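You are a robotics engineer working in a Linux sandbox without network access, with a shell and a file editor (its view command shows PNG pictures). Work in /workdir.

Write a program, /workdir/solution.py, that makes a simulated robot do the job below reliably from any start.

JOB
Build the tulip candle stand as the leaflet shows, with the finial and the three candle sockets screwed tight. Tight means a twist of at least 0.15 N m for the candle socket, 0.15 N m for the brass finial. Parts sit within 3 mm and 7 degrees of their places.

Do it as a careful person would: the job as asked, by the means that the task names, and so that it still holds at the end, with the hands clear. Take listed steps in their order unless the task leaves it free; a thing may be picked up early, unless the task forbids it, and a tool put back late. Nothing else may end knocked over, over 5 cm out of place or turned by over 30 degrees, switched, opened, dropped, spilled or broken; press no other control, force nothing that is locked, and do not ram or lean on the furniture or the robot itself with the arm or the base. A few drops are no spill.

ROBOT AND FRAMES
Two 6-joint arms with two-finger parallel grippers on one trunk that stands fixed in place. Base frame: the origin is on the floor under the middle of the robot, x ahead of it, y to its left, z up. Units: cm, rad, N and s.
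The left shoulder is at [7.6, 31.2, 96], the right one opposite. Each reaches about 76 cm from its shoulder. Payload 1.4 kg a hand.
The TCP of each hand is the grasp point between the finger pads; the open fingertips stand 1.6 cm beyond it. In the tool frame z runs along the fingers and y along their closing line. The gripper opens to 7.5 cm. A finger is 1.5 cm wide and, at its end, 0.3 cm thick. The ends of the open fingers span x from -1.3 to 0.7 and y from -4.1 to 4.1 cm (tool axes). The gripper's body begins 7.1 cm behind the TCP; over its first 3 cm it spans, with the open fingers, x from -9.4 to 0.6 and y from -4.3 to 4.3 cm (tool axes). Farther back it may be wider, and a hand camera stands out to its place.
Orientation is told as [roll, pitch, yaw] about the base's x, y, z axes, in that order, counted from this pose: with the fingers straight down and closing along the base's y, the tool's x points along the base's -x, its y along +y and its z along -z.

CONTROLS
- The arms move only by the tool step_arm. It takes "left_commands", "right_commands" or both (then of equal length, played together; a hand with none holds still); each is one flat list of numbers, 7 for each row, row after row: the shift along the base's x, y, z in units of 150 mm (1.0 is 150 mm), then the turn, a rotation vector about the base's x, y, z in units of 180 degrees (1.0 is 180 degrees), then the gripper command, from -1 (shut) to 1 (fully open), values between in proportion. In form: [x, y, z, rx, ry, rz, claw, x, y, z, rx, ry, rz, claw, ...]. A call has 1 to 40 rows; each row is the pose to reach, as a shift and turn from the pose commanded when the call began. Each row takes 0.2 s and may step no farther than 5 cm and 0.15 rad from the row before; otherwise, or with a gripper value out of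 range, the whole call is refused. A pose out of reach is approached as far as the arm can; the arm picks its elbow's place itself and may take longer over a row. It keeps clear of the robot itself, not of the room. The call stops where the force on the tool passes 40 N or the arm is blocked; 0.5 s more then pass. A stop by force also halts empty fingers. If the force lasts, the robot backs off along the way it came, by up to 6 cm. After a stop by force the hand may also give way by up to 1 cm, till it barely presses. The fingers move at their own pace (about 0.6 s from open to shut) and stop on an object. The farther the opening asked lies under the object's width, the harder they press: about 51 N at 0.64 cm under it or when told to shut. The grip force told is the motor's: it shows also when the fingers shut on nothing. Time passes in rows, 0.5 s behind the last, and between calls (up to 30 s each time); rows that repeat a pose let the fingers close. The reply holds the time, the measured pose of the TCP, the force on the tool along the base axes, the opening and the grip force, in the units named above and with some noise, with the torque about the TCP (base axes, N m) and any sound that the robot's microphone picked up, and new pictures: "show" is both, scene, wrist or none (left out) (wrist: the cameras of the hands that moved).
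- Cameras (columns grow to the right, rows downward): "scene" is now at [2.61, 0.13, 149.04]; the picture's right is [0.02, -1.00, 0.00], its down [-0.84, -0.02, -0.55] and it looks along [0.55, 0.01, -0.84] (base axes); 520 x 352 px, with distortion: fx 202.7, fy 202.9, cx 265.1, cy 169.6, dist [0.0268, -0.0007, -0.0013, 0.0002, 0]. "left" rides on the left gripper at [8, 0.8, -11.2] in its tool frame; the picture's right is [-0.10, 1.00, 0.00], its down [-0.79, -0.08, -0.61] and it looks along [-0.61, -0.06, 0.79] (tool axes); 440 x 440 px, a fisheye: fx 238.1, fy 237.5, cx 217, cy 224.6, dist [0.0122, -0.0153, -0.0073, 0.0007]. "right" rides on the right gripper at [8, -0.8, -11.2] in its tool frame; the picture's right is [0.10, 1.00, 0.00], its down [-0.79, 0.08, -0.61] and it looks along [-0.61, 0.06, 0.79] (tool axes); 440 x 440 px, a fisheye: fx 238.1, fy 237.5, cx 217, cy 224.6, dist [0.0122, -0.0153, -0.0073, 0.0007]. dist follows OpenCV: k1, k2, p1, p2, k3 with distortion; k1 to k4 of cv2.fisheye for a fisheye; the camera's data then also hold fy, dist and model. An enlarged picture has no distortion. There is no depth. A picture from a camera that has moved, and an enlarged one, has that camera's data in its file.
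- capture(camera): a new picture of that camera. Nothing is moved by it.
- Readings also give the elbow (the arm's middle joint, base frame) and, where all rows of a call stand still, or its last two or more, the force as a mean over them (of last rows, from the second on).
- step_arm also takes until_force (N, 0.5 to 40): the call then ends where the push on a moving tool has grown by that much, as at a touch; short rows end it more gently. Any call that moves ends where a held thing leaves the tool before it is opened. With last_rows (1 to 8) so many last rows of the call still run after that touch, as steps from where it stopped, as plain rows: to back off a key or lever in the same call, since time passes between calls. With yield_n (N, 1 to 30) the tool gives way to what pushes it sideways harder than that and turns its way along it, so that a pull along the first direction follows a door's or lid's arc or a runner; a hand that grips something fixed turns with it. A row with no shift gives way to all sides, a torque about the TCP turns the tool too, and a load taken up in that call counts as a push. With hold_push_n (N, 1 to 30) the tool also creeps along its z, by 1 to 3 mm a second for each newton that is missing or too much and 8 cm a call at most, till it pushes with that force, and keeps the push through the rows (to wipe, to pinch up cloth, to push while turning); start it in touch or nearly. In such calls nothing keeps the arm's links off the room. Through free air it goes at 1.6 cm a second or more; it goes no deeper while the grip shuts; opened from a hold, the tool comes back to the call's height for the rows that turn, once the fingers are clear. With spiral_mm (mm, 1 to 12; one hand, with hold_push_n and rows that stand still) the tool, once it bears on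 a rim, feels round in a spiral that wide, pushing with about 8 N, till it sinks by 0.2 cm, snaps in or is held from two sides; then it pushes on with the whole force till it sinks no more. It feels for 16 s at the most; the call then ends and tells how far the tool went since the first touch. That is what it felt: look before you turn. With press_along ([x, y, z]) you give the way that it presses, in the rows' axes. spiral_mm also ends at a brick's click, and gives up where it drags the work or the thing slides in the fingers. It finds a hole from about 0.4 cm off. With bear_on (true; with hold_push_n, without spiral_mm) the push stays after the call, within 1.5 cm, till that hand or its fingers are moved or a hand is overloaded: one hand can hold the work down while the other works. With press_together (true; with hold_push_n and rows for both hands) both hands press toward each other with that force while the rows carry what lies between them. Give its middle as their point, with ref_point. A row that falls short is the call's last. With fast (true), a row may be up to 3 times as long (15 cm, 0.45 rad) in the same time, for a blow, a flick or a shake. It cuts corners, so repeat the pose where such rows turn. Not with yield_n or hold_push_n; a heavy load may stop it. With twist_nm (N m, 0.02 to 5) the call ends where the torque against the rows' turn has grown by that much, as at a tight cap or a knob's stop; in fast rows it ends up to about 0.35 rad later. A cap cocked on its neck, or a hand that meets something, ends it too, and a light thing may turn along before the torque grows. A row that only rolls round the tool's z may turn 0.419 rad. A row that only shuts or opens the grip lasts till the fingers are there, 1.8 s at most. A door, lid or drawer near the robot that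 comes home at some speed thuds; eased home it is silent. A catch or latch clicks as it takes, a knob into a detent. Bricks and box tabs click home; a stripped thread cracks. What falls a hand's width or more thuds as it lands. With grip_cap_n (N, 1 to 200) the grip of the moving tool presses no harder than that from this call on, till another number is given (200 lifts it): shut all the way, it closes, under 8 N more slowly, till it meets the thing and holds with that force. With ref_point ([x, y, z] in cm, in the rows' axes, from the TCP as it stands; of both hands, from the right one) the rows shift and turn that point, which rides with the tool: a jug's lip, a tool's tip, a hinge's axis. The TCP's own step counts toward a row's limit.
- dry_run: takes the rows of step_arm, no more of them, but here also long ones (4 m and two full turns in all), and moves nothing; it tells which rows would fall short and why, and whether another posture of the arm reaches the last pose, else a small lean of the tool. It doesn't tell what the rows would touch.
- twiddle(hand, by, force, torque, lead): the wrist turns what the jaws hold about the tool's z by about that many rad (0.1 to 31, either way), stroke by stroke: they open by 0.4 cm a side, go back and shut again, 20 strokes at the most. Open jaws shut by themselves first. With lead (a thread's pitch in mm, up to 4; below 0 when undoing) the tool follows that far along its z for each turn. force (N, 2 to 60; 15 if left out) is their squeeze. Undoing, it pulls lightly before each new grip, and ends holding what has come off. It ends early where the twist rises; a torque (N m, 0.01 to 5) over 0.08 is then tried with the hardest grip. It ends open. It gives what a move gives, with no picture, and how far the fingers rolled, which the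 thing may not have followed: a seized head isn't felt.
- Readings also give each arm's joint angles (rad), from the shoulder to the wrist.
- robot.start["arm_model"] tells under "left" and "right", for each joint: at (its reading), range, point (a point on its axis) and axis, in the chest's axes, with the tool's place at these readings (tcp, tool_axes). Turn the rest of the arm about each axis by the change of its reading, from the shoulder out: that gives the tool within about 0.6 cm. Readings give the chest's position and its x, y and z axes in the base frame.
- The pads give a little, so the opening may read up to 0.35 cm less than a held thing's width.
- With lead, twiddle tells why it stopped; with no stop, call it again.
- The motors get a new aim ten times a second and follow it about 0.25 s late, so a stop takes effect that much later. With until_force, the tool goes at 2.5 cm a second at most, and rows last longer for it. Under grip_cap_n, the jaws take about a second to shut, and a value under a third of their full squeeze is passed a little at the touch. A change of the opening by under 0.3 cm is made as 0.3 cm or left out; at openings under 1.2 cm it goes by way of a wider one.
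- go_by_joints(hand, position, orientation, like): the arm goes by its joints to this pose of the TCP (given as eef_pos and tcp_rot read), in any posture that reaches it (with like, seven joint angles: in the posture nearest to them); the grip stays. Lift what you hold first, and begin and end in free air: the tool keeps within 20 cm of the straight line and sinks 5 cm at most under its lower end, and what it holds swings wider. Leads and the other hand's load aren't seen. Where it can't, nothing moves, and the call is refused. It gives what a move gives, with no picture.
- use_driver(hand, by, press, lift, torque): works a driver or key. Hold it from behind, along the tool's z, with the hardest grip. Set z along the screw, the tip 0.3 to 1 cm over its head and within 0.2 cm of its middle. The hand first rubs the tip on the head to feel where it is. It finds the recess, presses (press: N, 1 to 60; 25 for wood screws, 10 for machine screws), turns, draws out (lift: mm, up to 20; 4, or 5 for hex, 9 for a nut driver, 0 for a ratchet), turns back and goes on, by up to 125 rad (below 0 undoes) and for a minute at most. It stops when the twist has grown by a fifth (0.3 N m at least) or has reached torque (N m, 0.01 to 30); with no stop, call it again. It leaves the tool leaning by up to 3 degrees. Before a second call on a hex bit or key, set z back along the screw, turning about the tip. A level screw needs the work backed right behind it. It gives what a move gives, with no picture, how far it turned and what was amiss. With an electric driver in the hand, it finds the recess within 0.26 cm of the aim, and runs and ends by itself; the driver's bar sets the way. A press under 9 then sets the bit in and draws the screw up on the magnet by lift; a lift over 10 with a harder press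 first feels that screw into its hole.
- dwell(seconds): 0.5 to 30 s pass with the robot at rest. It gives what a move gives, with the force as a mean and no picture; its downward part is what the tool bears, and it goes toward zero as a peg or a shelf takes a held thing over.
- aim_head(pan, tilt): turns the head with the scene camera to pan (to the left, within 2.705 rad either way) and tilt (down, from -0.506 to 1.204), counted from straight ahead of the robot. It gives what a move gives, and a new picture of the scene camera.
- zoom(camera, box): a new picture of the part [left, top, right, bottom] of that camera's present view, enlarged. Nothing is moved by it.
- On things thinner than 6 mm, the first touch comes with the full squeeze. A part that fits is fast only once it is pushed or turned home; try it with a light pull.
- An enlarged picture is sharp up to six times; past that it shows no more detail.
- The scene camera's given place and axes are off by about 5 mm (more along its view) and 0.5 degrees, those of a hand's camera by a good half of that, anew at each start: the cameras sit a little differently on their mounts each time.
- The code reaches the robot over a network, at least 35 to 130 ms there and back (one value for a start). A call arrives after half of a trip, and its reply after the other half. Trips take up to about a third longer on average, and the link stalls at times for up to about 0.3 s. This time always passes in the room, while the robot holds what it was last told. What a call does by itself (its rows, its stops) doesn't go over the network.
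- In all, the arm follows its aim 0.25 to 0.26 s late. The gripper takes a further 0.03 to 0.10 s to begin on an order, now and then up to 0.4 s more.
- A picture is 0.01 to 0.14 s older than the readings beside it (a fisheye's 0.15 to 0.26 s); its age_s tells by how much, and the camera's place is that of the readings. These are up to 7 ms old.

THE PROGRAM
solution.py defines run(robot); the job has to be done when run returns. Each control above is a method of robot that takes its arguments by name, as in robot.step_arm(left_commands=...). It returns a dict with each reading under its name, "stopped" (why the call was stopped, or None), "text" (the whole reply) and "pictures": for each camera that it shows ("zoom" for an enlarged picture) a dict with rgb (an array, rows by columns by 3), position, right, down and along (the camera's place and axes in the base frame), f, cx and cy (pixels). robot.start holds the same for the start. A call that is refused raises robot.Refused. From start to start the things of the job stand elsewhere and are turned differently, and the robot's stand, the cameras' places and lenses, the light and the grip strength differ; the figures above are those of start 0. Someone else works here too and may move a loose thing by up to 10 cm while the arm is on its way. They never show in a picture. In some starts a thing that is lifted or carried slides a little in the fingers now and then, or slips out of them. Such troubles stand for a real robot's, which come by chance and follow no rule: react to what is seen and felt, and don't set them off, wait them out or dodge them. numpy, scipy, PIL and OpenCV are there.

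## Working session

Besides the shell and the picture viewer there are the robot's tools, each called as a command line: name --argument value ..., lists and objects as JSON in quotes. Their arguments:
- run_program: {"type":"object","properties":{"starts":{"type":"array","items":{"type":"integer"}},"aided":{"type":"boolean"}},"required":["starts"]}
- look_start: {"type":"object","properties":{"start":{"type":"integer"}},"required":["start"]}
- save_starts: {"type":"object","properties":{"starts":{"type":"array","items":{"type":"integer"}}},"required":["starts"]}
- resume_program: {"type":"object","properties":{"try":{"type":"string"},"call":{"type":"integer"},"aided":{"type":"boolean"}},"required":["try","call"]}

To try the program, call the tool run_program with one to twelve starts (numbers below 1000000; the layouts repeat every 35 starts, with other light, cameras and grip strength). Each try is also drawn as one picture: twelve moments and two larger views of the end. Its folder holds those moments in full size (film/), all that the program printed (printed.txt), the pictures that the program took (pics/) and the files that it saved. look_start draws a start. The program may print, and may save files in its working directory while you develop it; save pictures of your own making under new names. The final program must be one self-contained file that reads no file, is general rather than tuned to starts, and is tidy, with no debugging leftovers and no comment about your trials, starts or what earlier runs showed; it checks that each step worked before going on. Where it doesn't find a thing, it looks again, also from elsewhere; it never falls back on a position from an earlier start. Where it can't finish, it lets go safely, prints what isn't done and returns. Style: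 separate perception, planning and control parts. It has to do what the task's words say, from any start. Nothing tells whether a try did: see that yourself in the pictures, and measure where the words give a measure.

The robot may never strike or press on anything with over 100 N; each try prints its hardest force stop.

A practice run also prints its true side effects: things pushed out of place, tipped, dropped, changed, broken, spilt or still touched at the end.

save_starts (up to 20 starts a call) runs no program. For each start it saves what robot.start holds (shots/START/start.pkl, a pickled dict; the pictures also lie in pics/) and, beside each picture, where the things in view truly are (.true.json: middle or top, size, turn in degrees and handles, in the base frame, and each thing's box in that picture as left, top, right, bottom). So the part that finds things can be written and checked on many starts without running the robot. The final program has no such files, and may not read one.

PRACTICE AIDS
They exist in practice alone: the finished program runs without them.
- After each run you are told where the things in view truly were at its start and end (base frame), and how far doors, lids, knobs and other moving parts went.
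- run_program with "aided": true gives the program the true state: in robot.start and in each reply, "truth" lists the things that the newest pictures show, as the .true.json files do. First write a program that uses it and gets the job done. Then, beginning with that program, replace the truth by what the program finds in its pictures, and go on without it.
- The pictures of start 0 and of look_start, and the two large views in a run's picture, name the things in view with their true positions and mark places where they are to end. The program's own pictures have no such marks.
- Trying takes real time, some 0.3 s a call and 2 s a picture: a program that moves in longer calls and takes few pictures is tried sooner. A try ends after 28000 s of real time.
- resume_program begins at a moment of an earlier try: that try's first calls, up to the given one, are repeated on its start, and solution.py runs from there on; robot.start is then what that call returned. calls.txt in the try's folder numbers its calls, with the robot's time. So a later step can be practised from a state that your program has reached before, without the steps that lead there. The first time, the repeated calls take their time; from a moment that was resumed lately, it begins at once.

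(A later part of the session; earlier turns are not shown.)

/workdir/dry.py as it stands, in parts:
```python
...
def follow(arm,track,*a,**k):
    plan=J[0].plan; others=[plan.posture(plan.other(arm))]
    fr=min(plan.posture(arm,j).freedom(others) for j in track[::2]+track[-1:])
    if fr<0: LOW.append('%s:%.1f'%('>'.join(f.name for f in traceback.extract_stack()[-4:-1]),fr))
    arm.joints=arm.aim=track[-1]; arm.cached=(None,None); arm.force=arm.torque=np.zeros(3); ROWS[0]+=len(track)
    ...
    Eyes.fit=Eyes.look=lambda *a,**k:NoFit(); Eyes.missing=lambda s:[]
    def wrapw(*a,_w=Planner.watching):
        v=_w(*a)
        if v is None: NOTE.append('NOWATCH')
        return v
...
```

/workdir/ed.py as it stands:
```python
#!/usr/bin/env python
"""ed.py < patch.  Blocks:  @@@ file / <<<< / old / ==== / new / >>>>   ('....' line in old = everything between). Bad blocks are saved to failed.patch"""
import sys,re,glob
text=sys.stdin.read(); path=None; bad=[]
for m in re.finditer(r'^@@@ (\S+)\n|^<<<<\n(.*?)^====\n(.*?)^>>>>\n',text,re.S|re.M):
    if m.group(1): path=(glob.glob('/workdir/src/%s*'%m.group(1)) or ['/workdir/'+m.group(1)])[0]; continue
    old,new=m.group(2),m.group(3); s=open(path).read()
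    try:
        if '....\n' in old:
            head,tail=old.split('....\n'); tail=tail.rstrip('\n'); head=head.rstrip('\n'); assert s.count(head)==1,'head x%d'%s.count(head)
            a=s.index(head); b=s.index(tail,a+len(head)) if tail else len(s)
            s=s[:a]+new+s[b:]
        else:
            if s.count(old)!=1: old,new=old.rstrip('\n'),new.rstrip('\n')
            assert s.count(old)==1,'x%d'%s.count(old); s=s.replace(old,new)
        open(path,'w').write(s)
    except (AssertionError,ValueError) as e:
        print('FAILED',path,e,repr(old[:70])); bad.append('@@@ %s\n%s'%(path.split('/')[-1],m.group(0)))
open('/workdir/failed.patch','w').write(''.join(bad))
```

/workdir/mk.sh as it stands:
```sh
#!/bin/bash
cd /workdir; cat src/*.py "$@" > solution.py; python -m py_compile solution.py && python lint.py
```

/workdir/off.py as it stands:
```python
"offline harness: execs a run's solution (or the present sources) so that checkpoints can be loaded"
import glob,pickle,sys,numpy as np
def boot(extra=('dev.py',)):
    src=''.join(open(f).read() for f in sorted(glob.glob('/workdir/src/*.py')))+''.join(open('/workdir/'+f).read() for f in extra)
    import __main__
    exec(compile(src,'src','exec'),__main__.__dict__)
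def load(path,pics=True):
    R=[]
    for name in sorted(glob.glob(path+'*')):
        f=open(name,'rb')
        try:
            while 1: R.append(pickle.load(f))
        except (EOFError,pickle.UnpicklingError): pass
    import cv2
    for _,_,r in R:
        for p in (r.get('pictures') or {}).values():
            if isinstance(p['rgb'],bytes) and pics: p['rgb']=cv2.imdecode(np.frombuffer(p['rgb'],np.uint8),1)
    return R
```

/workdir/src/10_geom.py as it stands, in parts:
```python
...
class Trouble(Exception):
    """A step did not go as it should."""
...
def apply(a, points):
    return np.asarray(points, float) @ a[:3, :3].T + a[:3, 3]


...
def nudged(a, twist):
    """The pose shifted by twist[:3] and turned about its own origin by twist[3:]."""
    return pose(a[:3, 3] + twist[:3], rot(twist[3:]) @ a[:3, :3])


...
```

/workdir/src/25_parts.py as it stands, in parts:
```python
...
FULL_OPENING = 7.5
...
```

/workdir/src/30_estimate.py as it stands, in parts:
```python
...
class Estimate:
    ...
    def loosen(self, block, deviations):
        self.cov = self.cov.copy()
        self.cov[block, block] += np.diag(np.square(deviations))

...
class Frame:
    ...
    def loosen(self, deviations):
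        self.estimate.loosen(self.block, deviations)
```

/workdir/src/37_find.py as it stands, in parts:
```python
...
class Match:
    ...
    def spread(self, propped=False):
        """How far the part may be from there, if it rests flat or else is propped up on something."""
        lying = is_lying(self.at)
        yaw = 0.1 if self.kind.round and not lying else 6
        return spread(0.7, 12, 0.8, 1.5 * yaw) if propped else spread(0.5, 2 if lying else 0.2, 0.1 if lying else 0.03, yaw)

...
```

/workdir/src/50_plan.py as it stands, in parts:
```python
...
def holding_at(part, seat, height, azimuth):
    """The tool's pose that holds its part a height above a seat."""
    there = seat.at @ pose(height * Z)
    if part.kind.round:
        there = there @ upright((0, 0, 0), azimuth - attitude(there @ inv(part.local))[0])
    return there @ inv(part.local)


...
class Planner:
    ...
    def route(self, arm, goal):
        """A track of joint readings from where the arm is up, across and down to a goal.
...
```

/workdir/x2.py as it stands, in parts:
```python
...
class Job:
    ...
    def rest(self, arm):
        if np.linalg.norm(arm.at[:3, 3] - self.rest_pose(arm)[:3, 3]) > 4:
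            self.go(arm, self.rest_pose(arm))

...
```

```bash
cd /workdir; ./ed.py <<'E'
@@@ 10
<<<<
class Stop(Trouble):
====
class NoWay(Trouble):
    """A move cannot be planned."""


class Stop(Trouble):
>>>>
@@@ 60
<<<<
                raise Trouble('the %s arm does not reach' % self.side)
====
                raise NoWay('the %s arm does not reach' % self.side)
>>>>
@@@ 50
<<<<
            raise Trouble('the %s arm does not reach' % arm.side)
====
            raise NoWay('the %s arm does not reach' % arm.side)
>>>>
<<<<
            raise Trouble('the %s arm has no free way' % arm.side)
====
            raise NoWay('the %s arm has no free way' % arm.side)
>>>>
<<<<
        raise Trouble('the %s arm has no viewpoint' % arm.side)
====
        raise NoWay('the %s arm has no viewpoint' % arm.side)
>>>>
<<<<
            with suppress(Trouble):
                goal = nudged(
====
            with suppress(NoWay):
                goal = nudged(
>>>>
<<<<
    def watching(self, arm, point, work):
        """A pose from which an idle arm's camera sees a point, across the view of the other arm on its way to some work."""
====
    def way_to_watch(self, arm, point, work):
        """A track, or None, to where an idle arm's camera sees a point, across the view of the other arm at some work."""
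>>>>
<<<<
        return max(options, key=lambda option: option[0])[1] if options else None
====
        for _, at in sorted(options, key=lambda option: -option[0])[:16]:
            with suppress(NoWay):
                return self.route(arm, at)
        return None
>>>>
@@@ 70
<<<<
        view = self.plan.watching(
....
        self.eyes.foot.loosen(spread(0.15, 0, 0, 0.7))
====
        watcher.opening = FULL_OPENING
        track = self.plan.way_to_watch(watcher, apply(seat.at, (0, 0, min(seat.entry, 4))), holding_at(part, seat, 0, azimuth))
        self.watchers = [arm, watcher] if track else [arm]
        if track:
            watcher.follow(track)
>>>>
@@@ 80
<<<<
        """Takes the hands to their rest, the one that is least in the way first."""
....
            if arm.held and not (keep_hold
====
        """Takes the hands to their rest: first the idle one, unless the other is in its way."""
        idle, busy = sorted(self.arms, key=lambda arm: (bool(arm.held), -np.linalg.norm((arm.at - self.eyes.foot.at)[:2, 3])))
        with suppress(NoWay):
            self.hands.rest(idle)
        for arm in (busy, idle):
>>>>
E
sed -i 's/Planner.watching/Planner.way_to_watch/g' dry.py; ./mk.sh dev.py
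(timeout 570 python dry.py 0 1 7 4 6 > v/d1.txt 2>&1 & timeout 570 python dry.py -2 7 1 8 9 > v/d2.txt 2>&1; wait); cut -c1-300 v/d1.txt v/d2.txt
```

```text
unused globals ['COUNT', 'REC', 'os', 'things', 'time']
unused members ['colour', 'last', 'np', 'persistent_id']
unknown attrs ['apply', 'as_euler', 'as_matrix', 'as_rotvec', 'default_rng', 'equations', 'from_euler', 'from_matrix', 'from_rotvec', 'fromarray', 'laplace']
long lines 23
1 lost [] nearest x 30.8 14 s
   route fail mount>line_up>wrapw>way_to_watch right None other [ 30.4 -12.9  98.2]
       [ 22. -42.  99.] [-17.2  25. ] room 0.47 self 3.8 other 3.8 clear 15.4 hand-inner 4.3 [-0.7, -0.5, 2.17, 1.07, 1.4, -0.37]
       [ 23.9 -36.6  97.5] [-14.7  21. ] room 0.48 self 1.7 other 1.7 clear 13.9 hand-inner 2.2 [-0.34, -0.5, 2.22, 1.05, 1.56, -0.09]
       [ 24.4 -31.2  96.1] [-12.1  20.5] room 0.50 self 0.9 other 0.9 clear 12.3 hand-inner 1.4 [0.03, -0.49, 2.27, 1.04, 1.72, 0.2]
       [ 23.7 -26.1  94.9] [-9.4 23.8] room 0.51 self 1.8 other -1.2 clear 7.1 hand-inner 2.3 [0.39, -0.49, 2.31, 1.03, 1.87, 0.48]
       [ 22.1 -21.4  93.9] [-6.3 29.7] room 0.52 self 3.8 other -2.0 clear 4.1 hand-inner 4.3 [0.75, -0.48, 2.36, 1.01, 2.03, 0.76]
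       [ 19.6 -17.2  93.2] [-2.1 37. ] room 0.54 self 5.9 other -0.6 clear 7.4 hand-inner 6.4 [1.11, -0.48, 2.41, 1.0, 2.18, 1.04]
       [ 16.2 -13.4  92.9] [ 4.2 45. ] room 0.55 self 3.8 other 3.8 clear 11.0 hand-inner 6.2 [1.47, -0.47, 2.46, 0.98, 2.34, 1.33]
   route fail mount>line_up>wrapw>way_to_watch right None other [ 30.4 -12.9  98.2]
       [ 22. -42.  99.] [-17.2  25. ] room 0.47 self 3.8 other 3.8 clear 15.4 hand-inner 4.3 [-0.7, -0.5, 2.17, 1.07, 1.4, -0.37]
       [ 23.8 -36.5  98.4] [-14.4  21.3] room 0.45 self 1.9 other 1.9 clear 14.7 hand-inner 2.4 [-0.35, -0.5, 2.18, 1.09, 1.54, -0.1]
       [ 24.3 -31.2  97.9] [-11.6  20.3] room 0.43 self 1.7 other 1.7 clear 12.8 hand-inner 2.2 [0.0, -0.5, 2.2, 1.11, 1.68, 0.18]
       [ 23.6 -26.1  97.6] [-8.7 22.4] room 0.41 self 2.9 other -0.6 clear 8.3 hand-inner 3.4 [0.35, -0.49, 2.21, 1.13, 1.82, 0.45]
       [ 22.  -21.4  97.4] [-5.4 27. ] room 0.39 self 4.5 other -3.2 clear 5.9 hand-inner 5.0 [0.7, -0.49, 2.22, 1.14, 1.96, 0.72]
       [ 19.4 -17.1  97.4] [-1.4 33.1] room 0.37 self 6.4 other -1.0 clear 8.8 hand-inner 6.9 [1.06, -0.49, 2.24, 1.16, 2.1, 0.99]
       [ 16.  -13.4  97.7] [ 4.2 40. ] room 0.35 self 5.2 other 4.1 clear 12.8 hand-inner 7.3 [1.41, -0.49, 2.25, 1.18, 2.24, 1.26]
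The candle stand is built.
   56 s rows 3758 ['l t5 a180', 'wax pan:r25', 'r t5 a180', 'r t5 a180', 'r t5 a180'] []
7 lost [] nearest x 26.3 16 s
   route fail mount>line_up>wrapw>way_to_watch left None other [30.1  5.2 96.6]
       [22. 42. 99.] [17.2 25. ] room 0.47 self 3.7 other 3.7 clear 21.2 hand-inner 4.2 [-0.7, -0.5, 2.17, 1.07, 1.4, -0.37]
       [25.5 37.2 97.8] [18.6 18.7] room 0.47 self 2.9 other 2.9 clear 17.5 hand-inner 3.4 [-0.35, -0.38, 2.13, 1.07, 1.56, -0.03]
       [28.1 31.3 96.6] [19.7 16.6] room 0.47 self 4.7 other 4.7 clear 13.9 hand-inner 5.2 [-0.01, -0.27, 2.1, 1.06, 1.72, 0.31]
       [29.2 24.5 95.2] [20.5 20.1] room 0.48 self 8.2 other 5.3 clear 10.7 hand-inner 8.7 [0.34, -0.15, 2.06, 1.06, 1.88, 0.65]
       [28.5 16.9 93.7] [20.7 27.2] room 0.48 self 11.8 other -3.8 clear 3.0 hand-inner 13.0 [0.69, -0.03, 2.03, 1.05, 2.04, 0.99]
       [25.6  9.3 92.2] [19.3 35.8] room 0.48 self 8.1 other -3.0 clear 0.0 hand-inner 15.0 [1.04, 0.09, 1.99, 1.05, 2.19, 1.33]
       [20.1  2.2 90.9] [14.6 45. ] room 0.39 self 2.2 other 2.0 clear 3.0 hand-inner 16.5 [1.38, 0.2, 1.96, 1.05, 2.35, 1.67]
   route fail mount>line_up>wrapw>way_to_watch right None other [ 22.9  -6.8 101.4]
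       [ 22. -42.  99.] [-17.2  25. ] room 0.47 self 3.8 other 3.8 clear 13.8 hand-inner 4.3 [-0.7, -0.5, 2.17, 1.07, 1.4, -0.37]
       [ 24.4 -36.2  98.1] [-10.9  22.5] room 0.48 self 2.1 other 2.1 clear 13.0 hand-inner 2.6 [-0.32, -0.5, 2.2, 1.05, 1.54, -0.13]
       [ 25.1 -30.2  97.3] [-4.7 22.4] room 0.50 self 1.5 other 1.5 clear 12.7 hand-inner 2.0 [0.05, -0.51, 2.23, 1.04, 1.67, 0.1]
       [ 24.3 -24.3  96.7] [ 1.5 24.6] room 0.51 self 1.9 other 1.9 clear 9.7 hand-inner 2.4 [0.43, -0.51, 2.26, 1.02, 1.8, 0.34]
       [ 21.8 -18.8  96.1] [ 8.  28.7] room 0.53 self 3.2 other -2.8 clear 4.4 hand-inner 3.7 [0.81, -0.51, 2.29, 1.01, 1.93, 0.58]
       [ 18.  -14.2  95.8] [15. 34.] room 0.54 self 5.3 other -2.0 clear 3.0 hand-inner 5.8 [1.18, -0.51, 2.32, 0.99, 2.07, 0.81]
       [ 12.9 -10.6  95.7] [23. 40.] room 0.56 self 1.8 other 1.6 clear 8.4 hand-inner 7.8 [1.56, -0.52, 2.36, 0.98, 2.2, 1.05]
The candle stand is built.
   67 s rows 3867 ['l t5 a180', 'r t5 a180', 'r t5 a180', 'r t5 a180'] []
4 lost [] nearest x 35.8 15 s
The candle stand is built.
   64 s rows 3661 ['branch:l35', 'l t15 a160', 'r t15 a160', 'r t15 a160', 'r t5 a180', 'candle:l35'] []
6 lost [] nearest x 41.0 24 s
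The candle stand is built.
   75 s rows 3485 ['branch:l35', 'l t5 a180', 'wax pan:r35', 'candle socket:r40', 'r t35 a100', 'r t35 a120', 'r t5 a180', 'glass:r40', 'glass:r40'] []
7 lost [] nearest x 24.3 17 s
   route fail mount>line_up>wrapw>way_to_watch right None other [ 18.9  -4.8 101.4]
       [ 22. -42.  99.] [-17.2  25. ] room 0.47 self 3.8 other 3.8 clear 13.7 hand-inner 4.3 [-0.7, -0.5, 2.17, 1.07, 1.4, -0.37]
       [ 24.  -34.6  97.4] [-10.4  20.1] room 0.46 self 1.4 other 1.4 clear 12.2 hand-inner 1.9 [-0.24, -0.5, 2.22, 1.07, 1.56, -0.06]
       [ 23.4 -27.7  96. ] [-3.4 19. ] room 0.46 self 0.8 other 0.8 clear 12.2 hand-inner 1.3 [0.22, -0.5, 2.27, 1.07, 1.72, 0.24]
       [ 20.9 -21.8  94.8] [ 3.9 22.4] room 0.46 self 1.8 other 1.8 clear 8.7 hand-inner 2.3 [0.68, -0.5, 2.32, 1.08, 1.88, 0.54]
       [ 17.  -17.2  93.8] [11.6 28.7] room 0.46 self 3.8 other -5.3 clear 3.2 hand-inner 4.3 [1.13, -0.5, 2.37, 1.08, 2.04, 0.85]
       [ 12.1 -14.   93.1] [20.6 36.5] room 0.45 self 1.6 other 1.6 clear 5.9 hand-inner 5.2 [1.59, -0.49, 2.42, 1.08, 2.19, 1.15]
       [  6.4 -12.1  92.8] [32.1 45. ] room 0.45 self 2.4 other 2.4 clear 11.1 hand-inner 4.8 [2.05, -0.49, 2.47, 1.08, 2.35, 1.45]
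   route fail mount>line_up>wrapw>way_to_watch right None other [ 18.9  -4.8 101.4]
       [ 22. -42.  99.] [-17.2  25. ] room 0.47 self 3.8 other 3.8 clear 13.7 hand-inner 4.3 [-0.7, -0.5, 2.17, 1.07, 1.4, -0.37]
       [ 24.  -34.7  98.3] [-10.   20.6] room 0.43 self 1.6 other 1.6 clear 13.1 hand-inner 2.1 [-0.25, -0.5, 2.19, 1.1, 1.55, -0.08]
       [ 23.4 -27.7  97.8] [-2.7 19.1] room 0.40 self 1.4 other 1.4 clear 13.8 hand-inner 1.9 [0.19, -0.51, 2.2, 1.13, 1.69, 0.21]
       [ 20.9 -21.8  97.5] [ 4.8 21.3] room 0.37 self 2.9 other 2.9 clear 9.3 hand-inner 3.4 [0.64, -0.51, 2.22, 1.17, 1.83, 0.5]
       [ 16.9 -17.2  97.3] [12.7 26.2] room 0.34 self 4.5 other -3.9 clear 4.8 hand-inner 5.0 [1.09, -0.51, 2.23, 1.2, 1.97, 0.79]
       [ 11.9 -14.   97.3] [21.5 32.7] room 0.30 self 2.7 other -0.2 clear 6.2 hand-inner 6.1 [1.53, -0.51, 2.25, 1.23, 2.12, 1.08]
       [  6.2 -12.2  97.7] [32.1 40. ] room 0.27 self 1.6 other 1.6 clear 12.7 hand-inner 5.8 [1.98, -0.52, 2.26, 1.27, 2.26, 1.37]
The candle stand is built.
   66 s rows 3905 ['l t5 a180', 'r t5 a180', 'r t5 a180', 'r t5 a180'] []
1 lost [] nearest x 28.8 13 s
   route fail mount>line_up>wrapw>way_to_watch left None other [ 29.5 -12.9  96.7]
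       [22. 42. 99.] [17.2 25. ] room 0.47 self 3.8 other 3.8 clear 21.7 hand-inner 4.3 [-0.7, -0.5, 2.17, 1.07, 1.4, -0.37]
       [27.9 38.1 98.6] [12.1 23. ] room 0.54 self 4.7 other 4.7 clear 20.4 hand-inner 5.2 [-0.35, -0.36, 2.1, 1.0, 1.55, -0.14]
       [32.9 31.3 97.8] [ 7.1 23.7] room 0.61 self 6.9 other 6.9 clear 16.4 hand-inner 7.4 [0.01, -0.21, 2.03, 0.93, 1.69, 0.09]
       [35.7 21.8 96.6] [ 2.1 27. ] room 0.68 self 10.4 other 10.4 clear 13.4 hand-inner 10.9 [0.37, -0.06, 1.96, 0.85, 1.84, 0.33]
       [34.8 10.5 95. ] [-3.  32.1] room 0.75 self 12.7 other 9.9 clear 6.0 hand-inner 15.4 [0.73, 0.08, 1.89, 0.78, 1.98, 0.56]
       [29.4 -0.9 93.1] [-8.9 38.2] room 0.82 self 8.4 other -2.6 clear -0.3 hand-inner 20.6 [1.09, 0.23, 1.82, 0.71, 2.13, 0.79]
       [ 19.2 -10.5  91. ] [-16.  45.] room 0.83 self 2.1 other 2.1 clear 4.5 hand-inner 22.0 [1.44, 0.37, 1.75, 0.64, 2.28, 1.02]
   route fail mount>line_up>wrapw>way_to_watch left None other [ 29.5 -12.9  96.7]
       [22. 42. 99.] [17.2 25. ] room 0.47 self 3.8 other 3.8 clear 21.7 hand-inner 4.3 [-0.7, -0.5, 2.17, 1.07, 1.4, -0.37]
       [27.7 37.9 99.1] [12.1 22.6] room 0.51 self 4.7 other 4.7 clear 20.8 hand-inner 5.2 [-0.35, -0.36, 2.08, 1.03, 1.53, -0.14]
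       [32.6 31.1 98.9] [ 7.  22.6] room 0.55 self 6.8 other 6.8 clear 17.2 hand-inner 7.3 [0.0, -0.21, 1.98, 0.99, 1.67, 0.1]
       [35.2 21.7 98.2] [ 1.9 24.8] room 0.59 self 10.1 other 10.1 clear 15.2 hand-inner 10.6 [0.36, -0.07, 1.89, 0.95, 1.8, 0.33]
       [34.3 10.5 97.1] [-3.4 28.9] room 0.63 self 14.4 other 10.5 clear 7.4 hand-inner 14.9 [0.71, 0.08, 1.8, 0.91, 1.93, 0.56]
       [28.9 -0.8 95.6] [-9.2 34.1] room 0.67 self 11.4 other -0.4 clear 0.9 hand-inner 19.8 [1.06, 0.22, 1.7, 0.86, 2.06, 0.79]
       [ 19.  -10.4  93.9] [-16.  40.] room 0.71 self 2.1 other 1.3 clear 5.5 hand-inner 21.2 [1.42, 0.37, 1.61, 0.82, 2.19, 1.03]
   route fail mount>line_up>wrapw>way_to_watch right None other [ 29.3 -12.3  98.2]
       [ 22. -42.  99.] [-17.2  25. ] room 0.47 self 3.8 other 3.8 clear 14.6 hand-inner 4.3 [-0.7, -0.5, 2.17, 1.07, 1.4, -0.37]
       [ 23.8 -36.3  97.4] [-14.4  20.8] room 0.48 self 1.6 other 1.6 clear 13.3 hand-inner 2.1 [-0.33, -0.5, 2.22, 1.06, 1.56, -0.08]
       [ 24.1 -30.8  96.1] [-11.5  20.1] room 0.49 self 0.9 other 0.9 clear 12.2 hand-inner 1.4 [0.05, -0.5, 2.27, 1.05, 1.72, 0.21]
       [ 23.2 -25.6  94.9] [-8.5 23.4] room 0.49 self 1.8 other -1.3 clear 7.0 hand-inner 2.3 [0.42, -0.49, 2.32, 1.04, 1.87, 0.5]
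       [ 21.4 -21.   93.9] [-5.  29.4] room 0.50 self 3.7 other -2.2 clear 3.9 hand-inner 4.2 [0.79, -0.49, 2.37, 1.03, 2.03, 0.79]
       [ 18.7 -16.9  93.2] [-0.4 36.8] room 0.51 self 5.3 other -0.6 clear 7.3 hand-inner 6.1 [1.17, -0.48, 2.41, 1.02, 2.19, 1.07]
       [ 15.1 -13.3  92.9] [ 6.4 45. ] room 0.52 self 2.5 other 2.5 clear 9.4 hand-inner 5.7 [1.54, -0.48, 2.46, 1.01, 2.34, 1.36]
   route fail mount>line_up>wrapw>way_to_watch right None other [ 29.3 -12.3  98.2]
       [ 22. -42.  99.] [-17.2  25. ] room 0.47 self 3.8 other 3.8 clear 14.6 hand-inner 4.3 [-0.7, -0.5, 2.17, 1.07, 1.4, -0.37]
       [ 23.8 -36.3  98.4] [-14.1  21.1] room 0.44 self 1.8 other 1.8 clear 14.1 hand-inner 2.3 [-0.34, -0.5, 2.18, 1.09, 1.54, -0.09]
       [ 24.1 -30.7  97.9] [-11.  20.] room 0.42 self 1.6 other 1.6 clear 12.7 hand-inner 2.1 [0.02, -0.5, 2.2, 1.12, 1.69, 0.19]
       [ 23.2 -25.6  97.6] [-7.7 22.1] room 0.40 self 2.9 other -0.5 clear 8.2 hand-inner 3.4 [0.39, -0.5, 2.21, 1.14, 1.83, 0.46]
       [ 21.3 -21.   97.4] [-4.1 26.8] room 0.37 self 4.4 other -3.2 clear 5.7 hand-inner 4.9 [0.75, -0.5, 2.22, 1.16, 1.97, 0.74]
       [ 18.5 -16.9  97.4] [ 0.4 33. ] room 0.35 self 6.4 other -1.1 clear 8.7 hand-inner 6.9 [1.11, -0.5, 2.24, 1.18, 2.11, 1.02]
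       [ 14.9 -13.4  97.7] [ 6.4 40. ] room 0.33 self 3.9 other 3.9 clear 12.0 hand-inner 6.9 [1.47, -0.5, 2.25, 1.21, 2.25, 1.29]
   route fail mount>line_up>wrapw>way_to_watch left None other [ 29.2 -12.8 103.4]
       [22. 42. 99.] [17.2 25. ] room 0.47 self 3.8 other 3.8 clear 21.8 hand-inner 4.3 [-0.7, -0.5, 2.17, 1.07, 1.4, -0.37]
       [27.7 38.1 99. ] [12.1 23. ] room 0.52 self 4.7 other 4.7 clear 20.8 hand-inner 5.2 [-0.34, -0.36, 2.09, 1.02, 1.55, -0.14]
       [32.7 31.3 98.7] [ 7.1 23.7] room 0.57 self 6.8 other 6.8 clear 20.8 hand-inner 7.3 [0.01, -0.22, 2.0, 0.96, 1.69, 0.09]
       [35.4 21.9 98. ] [ 2.1 27. ] room 0.62 self 10.2 other 10.2 clear 14.2 hand-inner 10.7 [0.37, -0.08, 1.92, 0.91, 1.84, 0.33]
       [34.6 10.7 96.9] [-3.  32.1] room 0.68 self 14.5 other 7.3 clear 3.7 hand-inner 15.0 [0.73, 0.06, 1.83, 0.86, 1.98, 0.56]
       [29.3 -0.8 95.6] [-8.9 38.2] room 0.73 self 10.8 other -3.7 clear 0.7 hand-inner 20.1 [1.09, 0.2, 1.75, 0.81, 2.13, 0.79]
       [ 19.2 -10.5  94. ] [-16.  45.] room 0.78 self 2.1 other 2.1 clear 3.7 hand-inner 21.6 [1.44, 0.35, 1.67, 0.75, 2.27, 1.02]
The candle stand is built.
   64 s rows 3817 ['l t5 a180', 'r t5 a180', 'r t5 a180', 'r t5 a180'] []
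8 lost [] nearest x 39.5 20 s
The candle stand is built.
   67 s rows 3584 ['branch:l35', 'l t10 a160', 'r t30 a140', 'r t30 a140', 'r t5 a180', 'candle:l35', 'glass:r35', 'glass:r35'] []
9 lost [] nearest x 35.0 19 s
The candle stand is built.
   64 s rows 3738 ['branch:l35', 'l t5 a180', 'r t10 a180', 'r t5 a180', 'r t5 a180'] []
```

```bash
cd /workdir; ls; wc -l src/*
```

```text
__pycache__
a1.py
a10.py
a11.py
a12.py
a13.py
a14.py
a15.py
a16.py
a17.py
a18.py
a19.py
a2.py
a20.py
a21.py
a22.py
a23.py
a24.py
a3.py
a4.py
a5.py
a6.py
a7.py
a8.py
a9.py
base0.py
c1.py
c2.py
calib.pkl
cams.pkl
cams2.pkl
cams3.pkl
dev.py
dry.py
e1.py
e2.py
e3.py
e4.py
e5.py
ed.py
failed.patch
fr.py
kin.py
lg.sh
lib.py
lint.py
m1.py
m2.py
m3.py
mk.sh
models.py
mont.py
off.py
old
par.json
pics
refit.py
replay.py
runs
shapefit.py
shots
solution.py
src
start0
t1.py
t2.py
t3.py
t4.py
t5.py
t6.py
t7.py
t8.py
t9.py
v
view.py
x1.py
x10.py
x2.py
x3.py
x4.py
x5.py
x6.py
x7.py
x8.py
x9.py
xjob.py
   161 src/10_geom.py
   149 src/20_shape.py
   153 src/25_parts.py
   108 src/30_estimate.py
   366 src/35_fit.py
   117 src/37_find.py
   308 src/40_eyes.py
   428 src/50_plan.py
   314 src/60_arm.py
   358 src/70_skills.py
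   206 src/80_job.py
  2668 total
Pick: correct laterally at hover first, then go straight down, check force; fit neighbours too (013_start2 hit the cup by a diagonal move). off.py = offline harness (boot(), load()).
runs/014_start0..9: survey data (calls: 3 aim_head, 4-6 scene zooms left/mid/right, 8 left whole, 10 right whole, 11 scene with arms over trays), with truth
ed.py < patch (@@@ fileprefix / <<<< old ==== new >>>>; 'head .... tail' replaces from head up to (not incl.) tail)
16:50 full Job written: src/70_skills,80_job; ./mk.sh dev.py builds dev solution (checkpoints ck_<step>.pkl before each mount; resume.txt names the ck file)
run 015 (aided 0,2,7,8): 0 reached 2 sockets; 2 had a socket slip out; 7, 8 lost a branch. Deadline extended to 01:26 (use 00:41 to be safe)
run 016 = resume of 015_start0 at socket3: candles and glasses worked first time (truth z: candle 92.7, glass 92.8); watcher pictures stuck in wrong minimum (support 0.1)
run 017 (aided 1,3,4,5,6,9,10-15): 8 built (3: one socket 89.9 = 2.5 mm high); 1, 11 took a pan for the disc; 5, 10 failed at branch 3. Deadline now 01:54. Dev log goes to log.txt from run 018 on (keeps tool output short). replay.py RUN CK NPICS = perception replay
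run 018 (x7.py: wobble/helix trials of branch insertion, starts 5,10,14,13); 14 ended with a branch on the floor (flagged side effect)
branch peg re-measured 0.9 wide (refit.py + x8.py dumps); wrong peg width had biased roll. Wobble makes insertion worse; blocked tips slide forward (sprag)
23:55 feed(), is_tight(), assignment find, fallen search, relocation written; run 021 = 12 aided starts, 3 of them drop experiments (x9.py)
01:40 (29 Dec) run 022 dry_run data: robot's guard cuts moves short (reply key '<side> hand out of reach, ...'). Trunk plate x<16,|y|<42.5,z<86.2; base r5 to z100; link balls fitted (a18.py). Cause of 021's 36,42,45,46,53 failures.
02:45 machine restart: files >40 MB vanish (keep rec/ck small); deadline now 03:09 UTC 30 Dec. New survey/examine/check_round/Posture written
```

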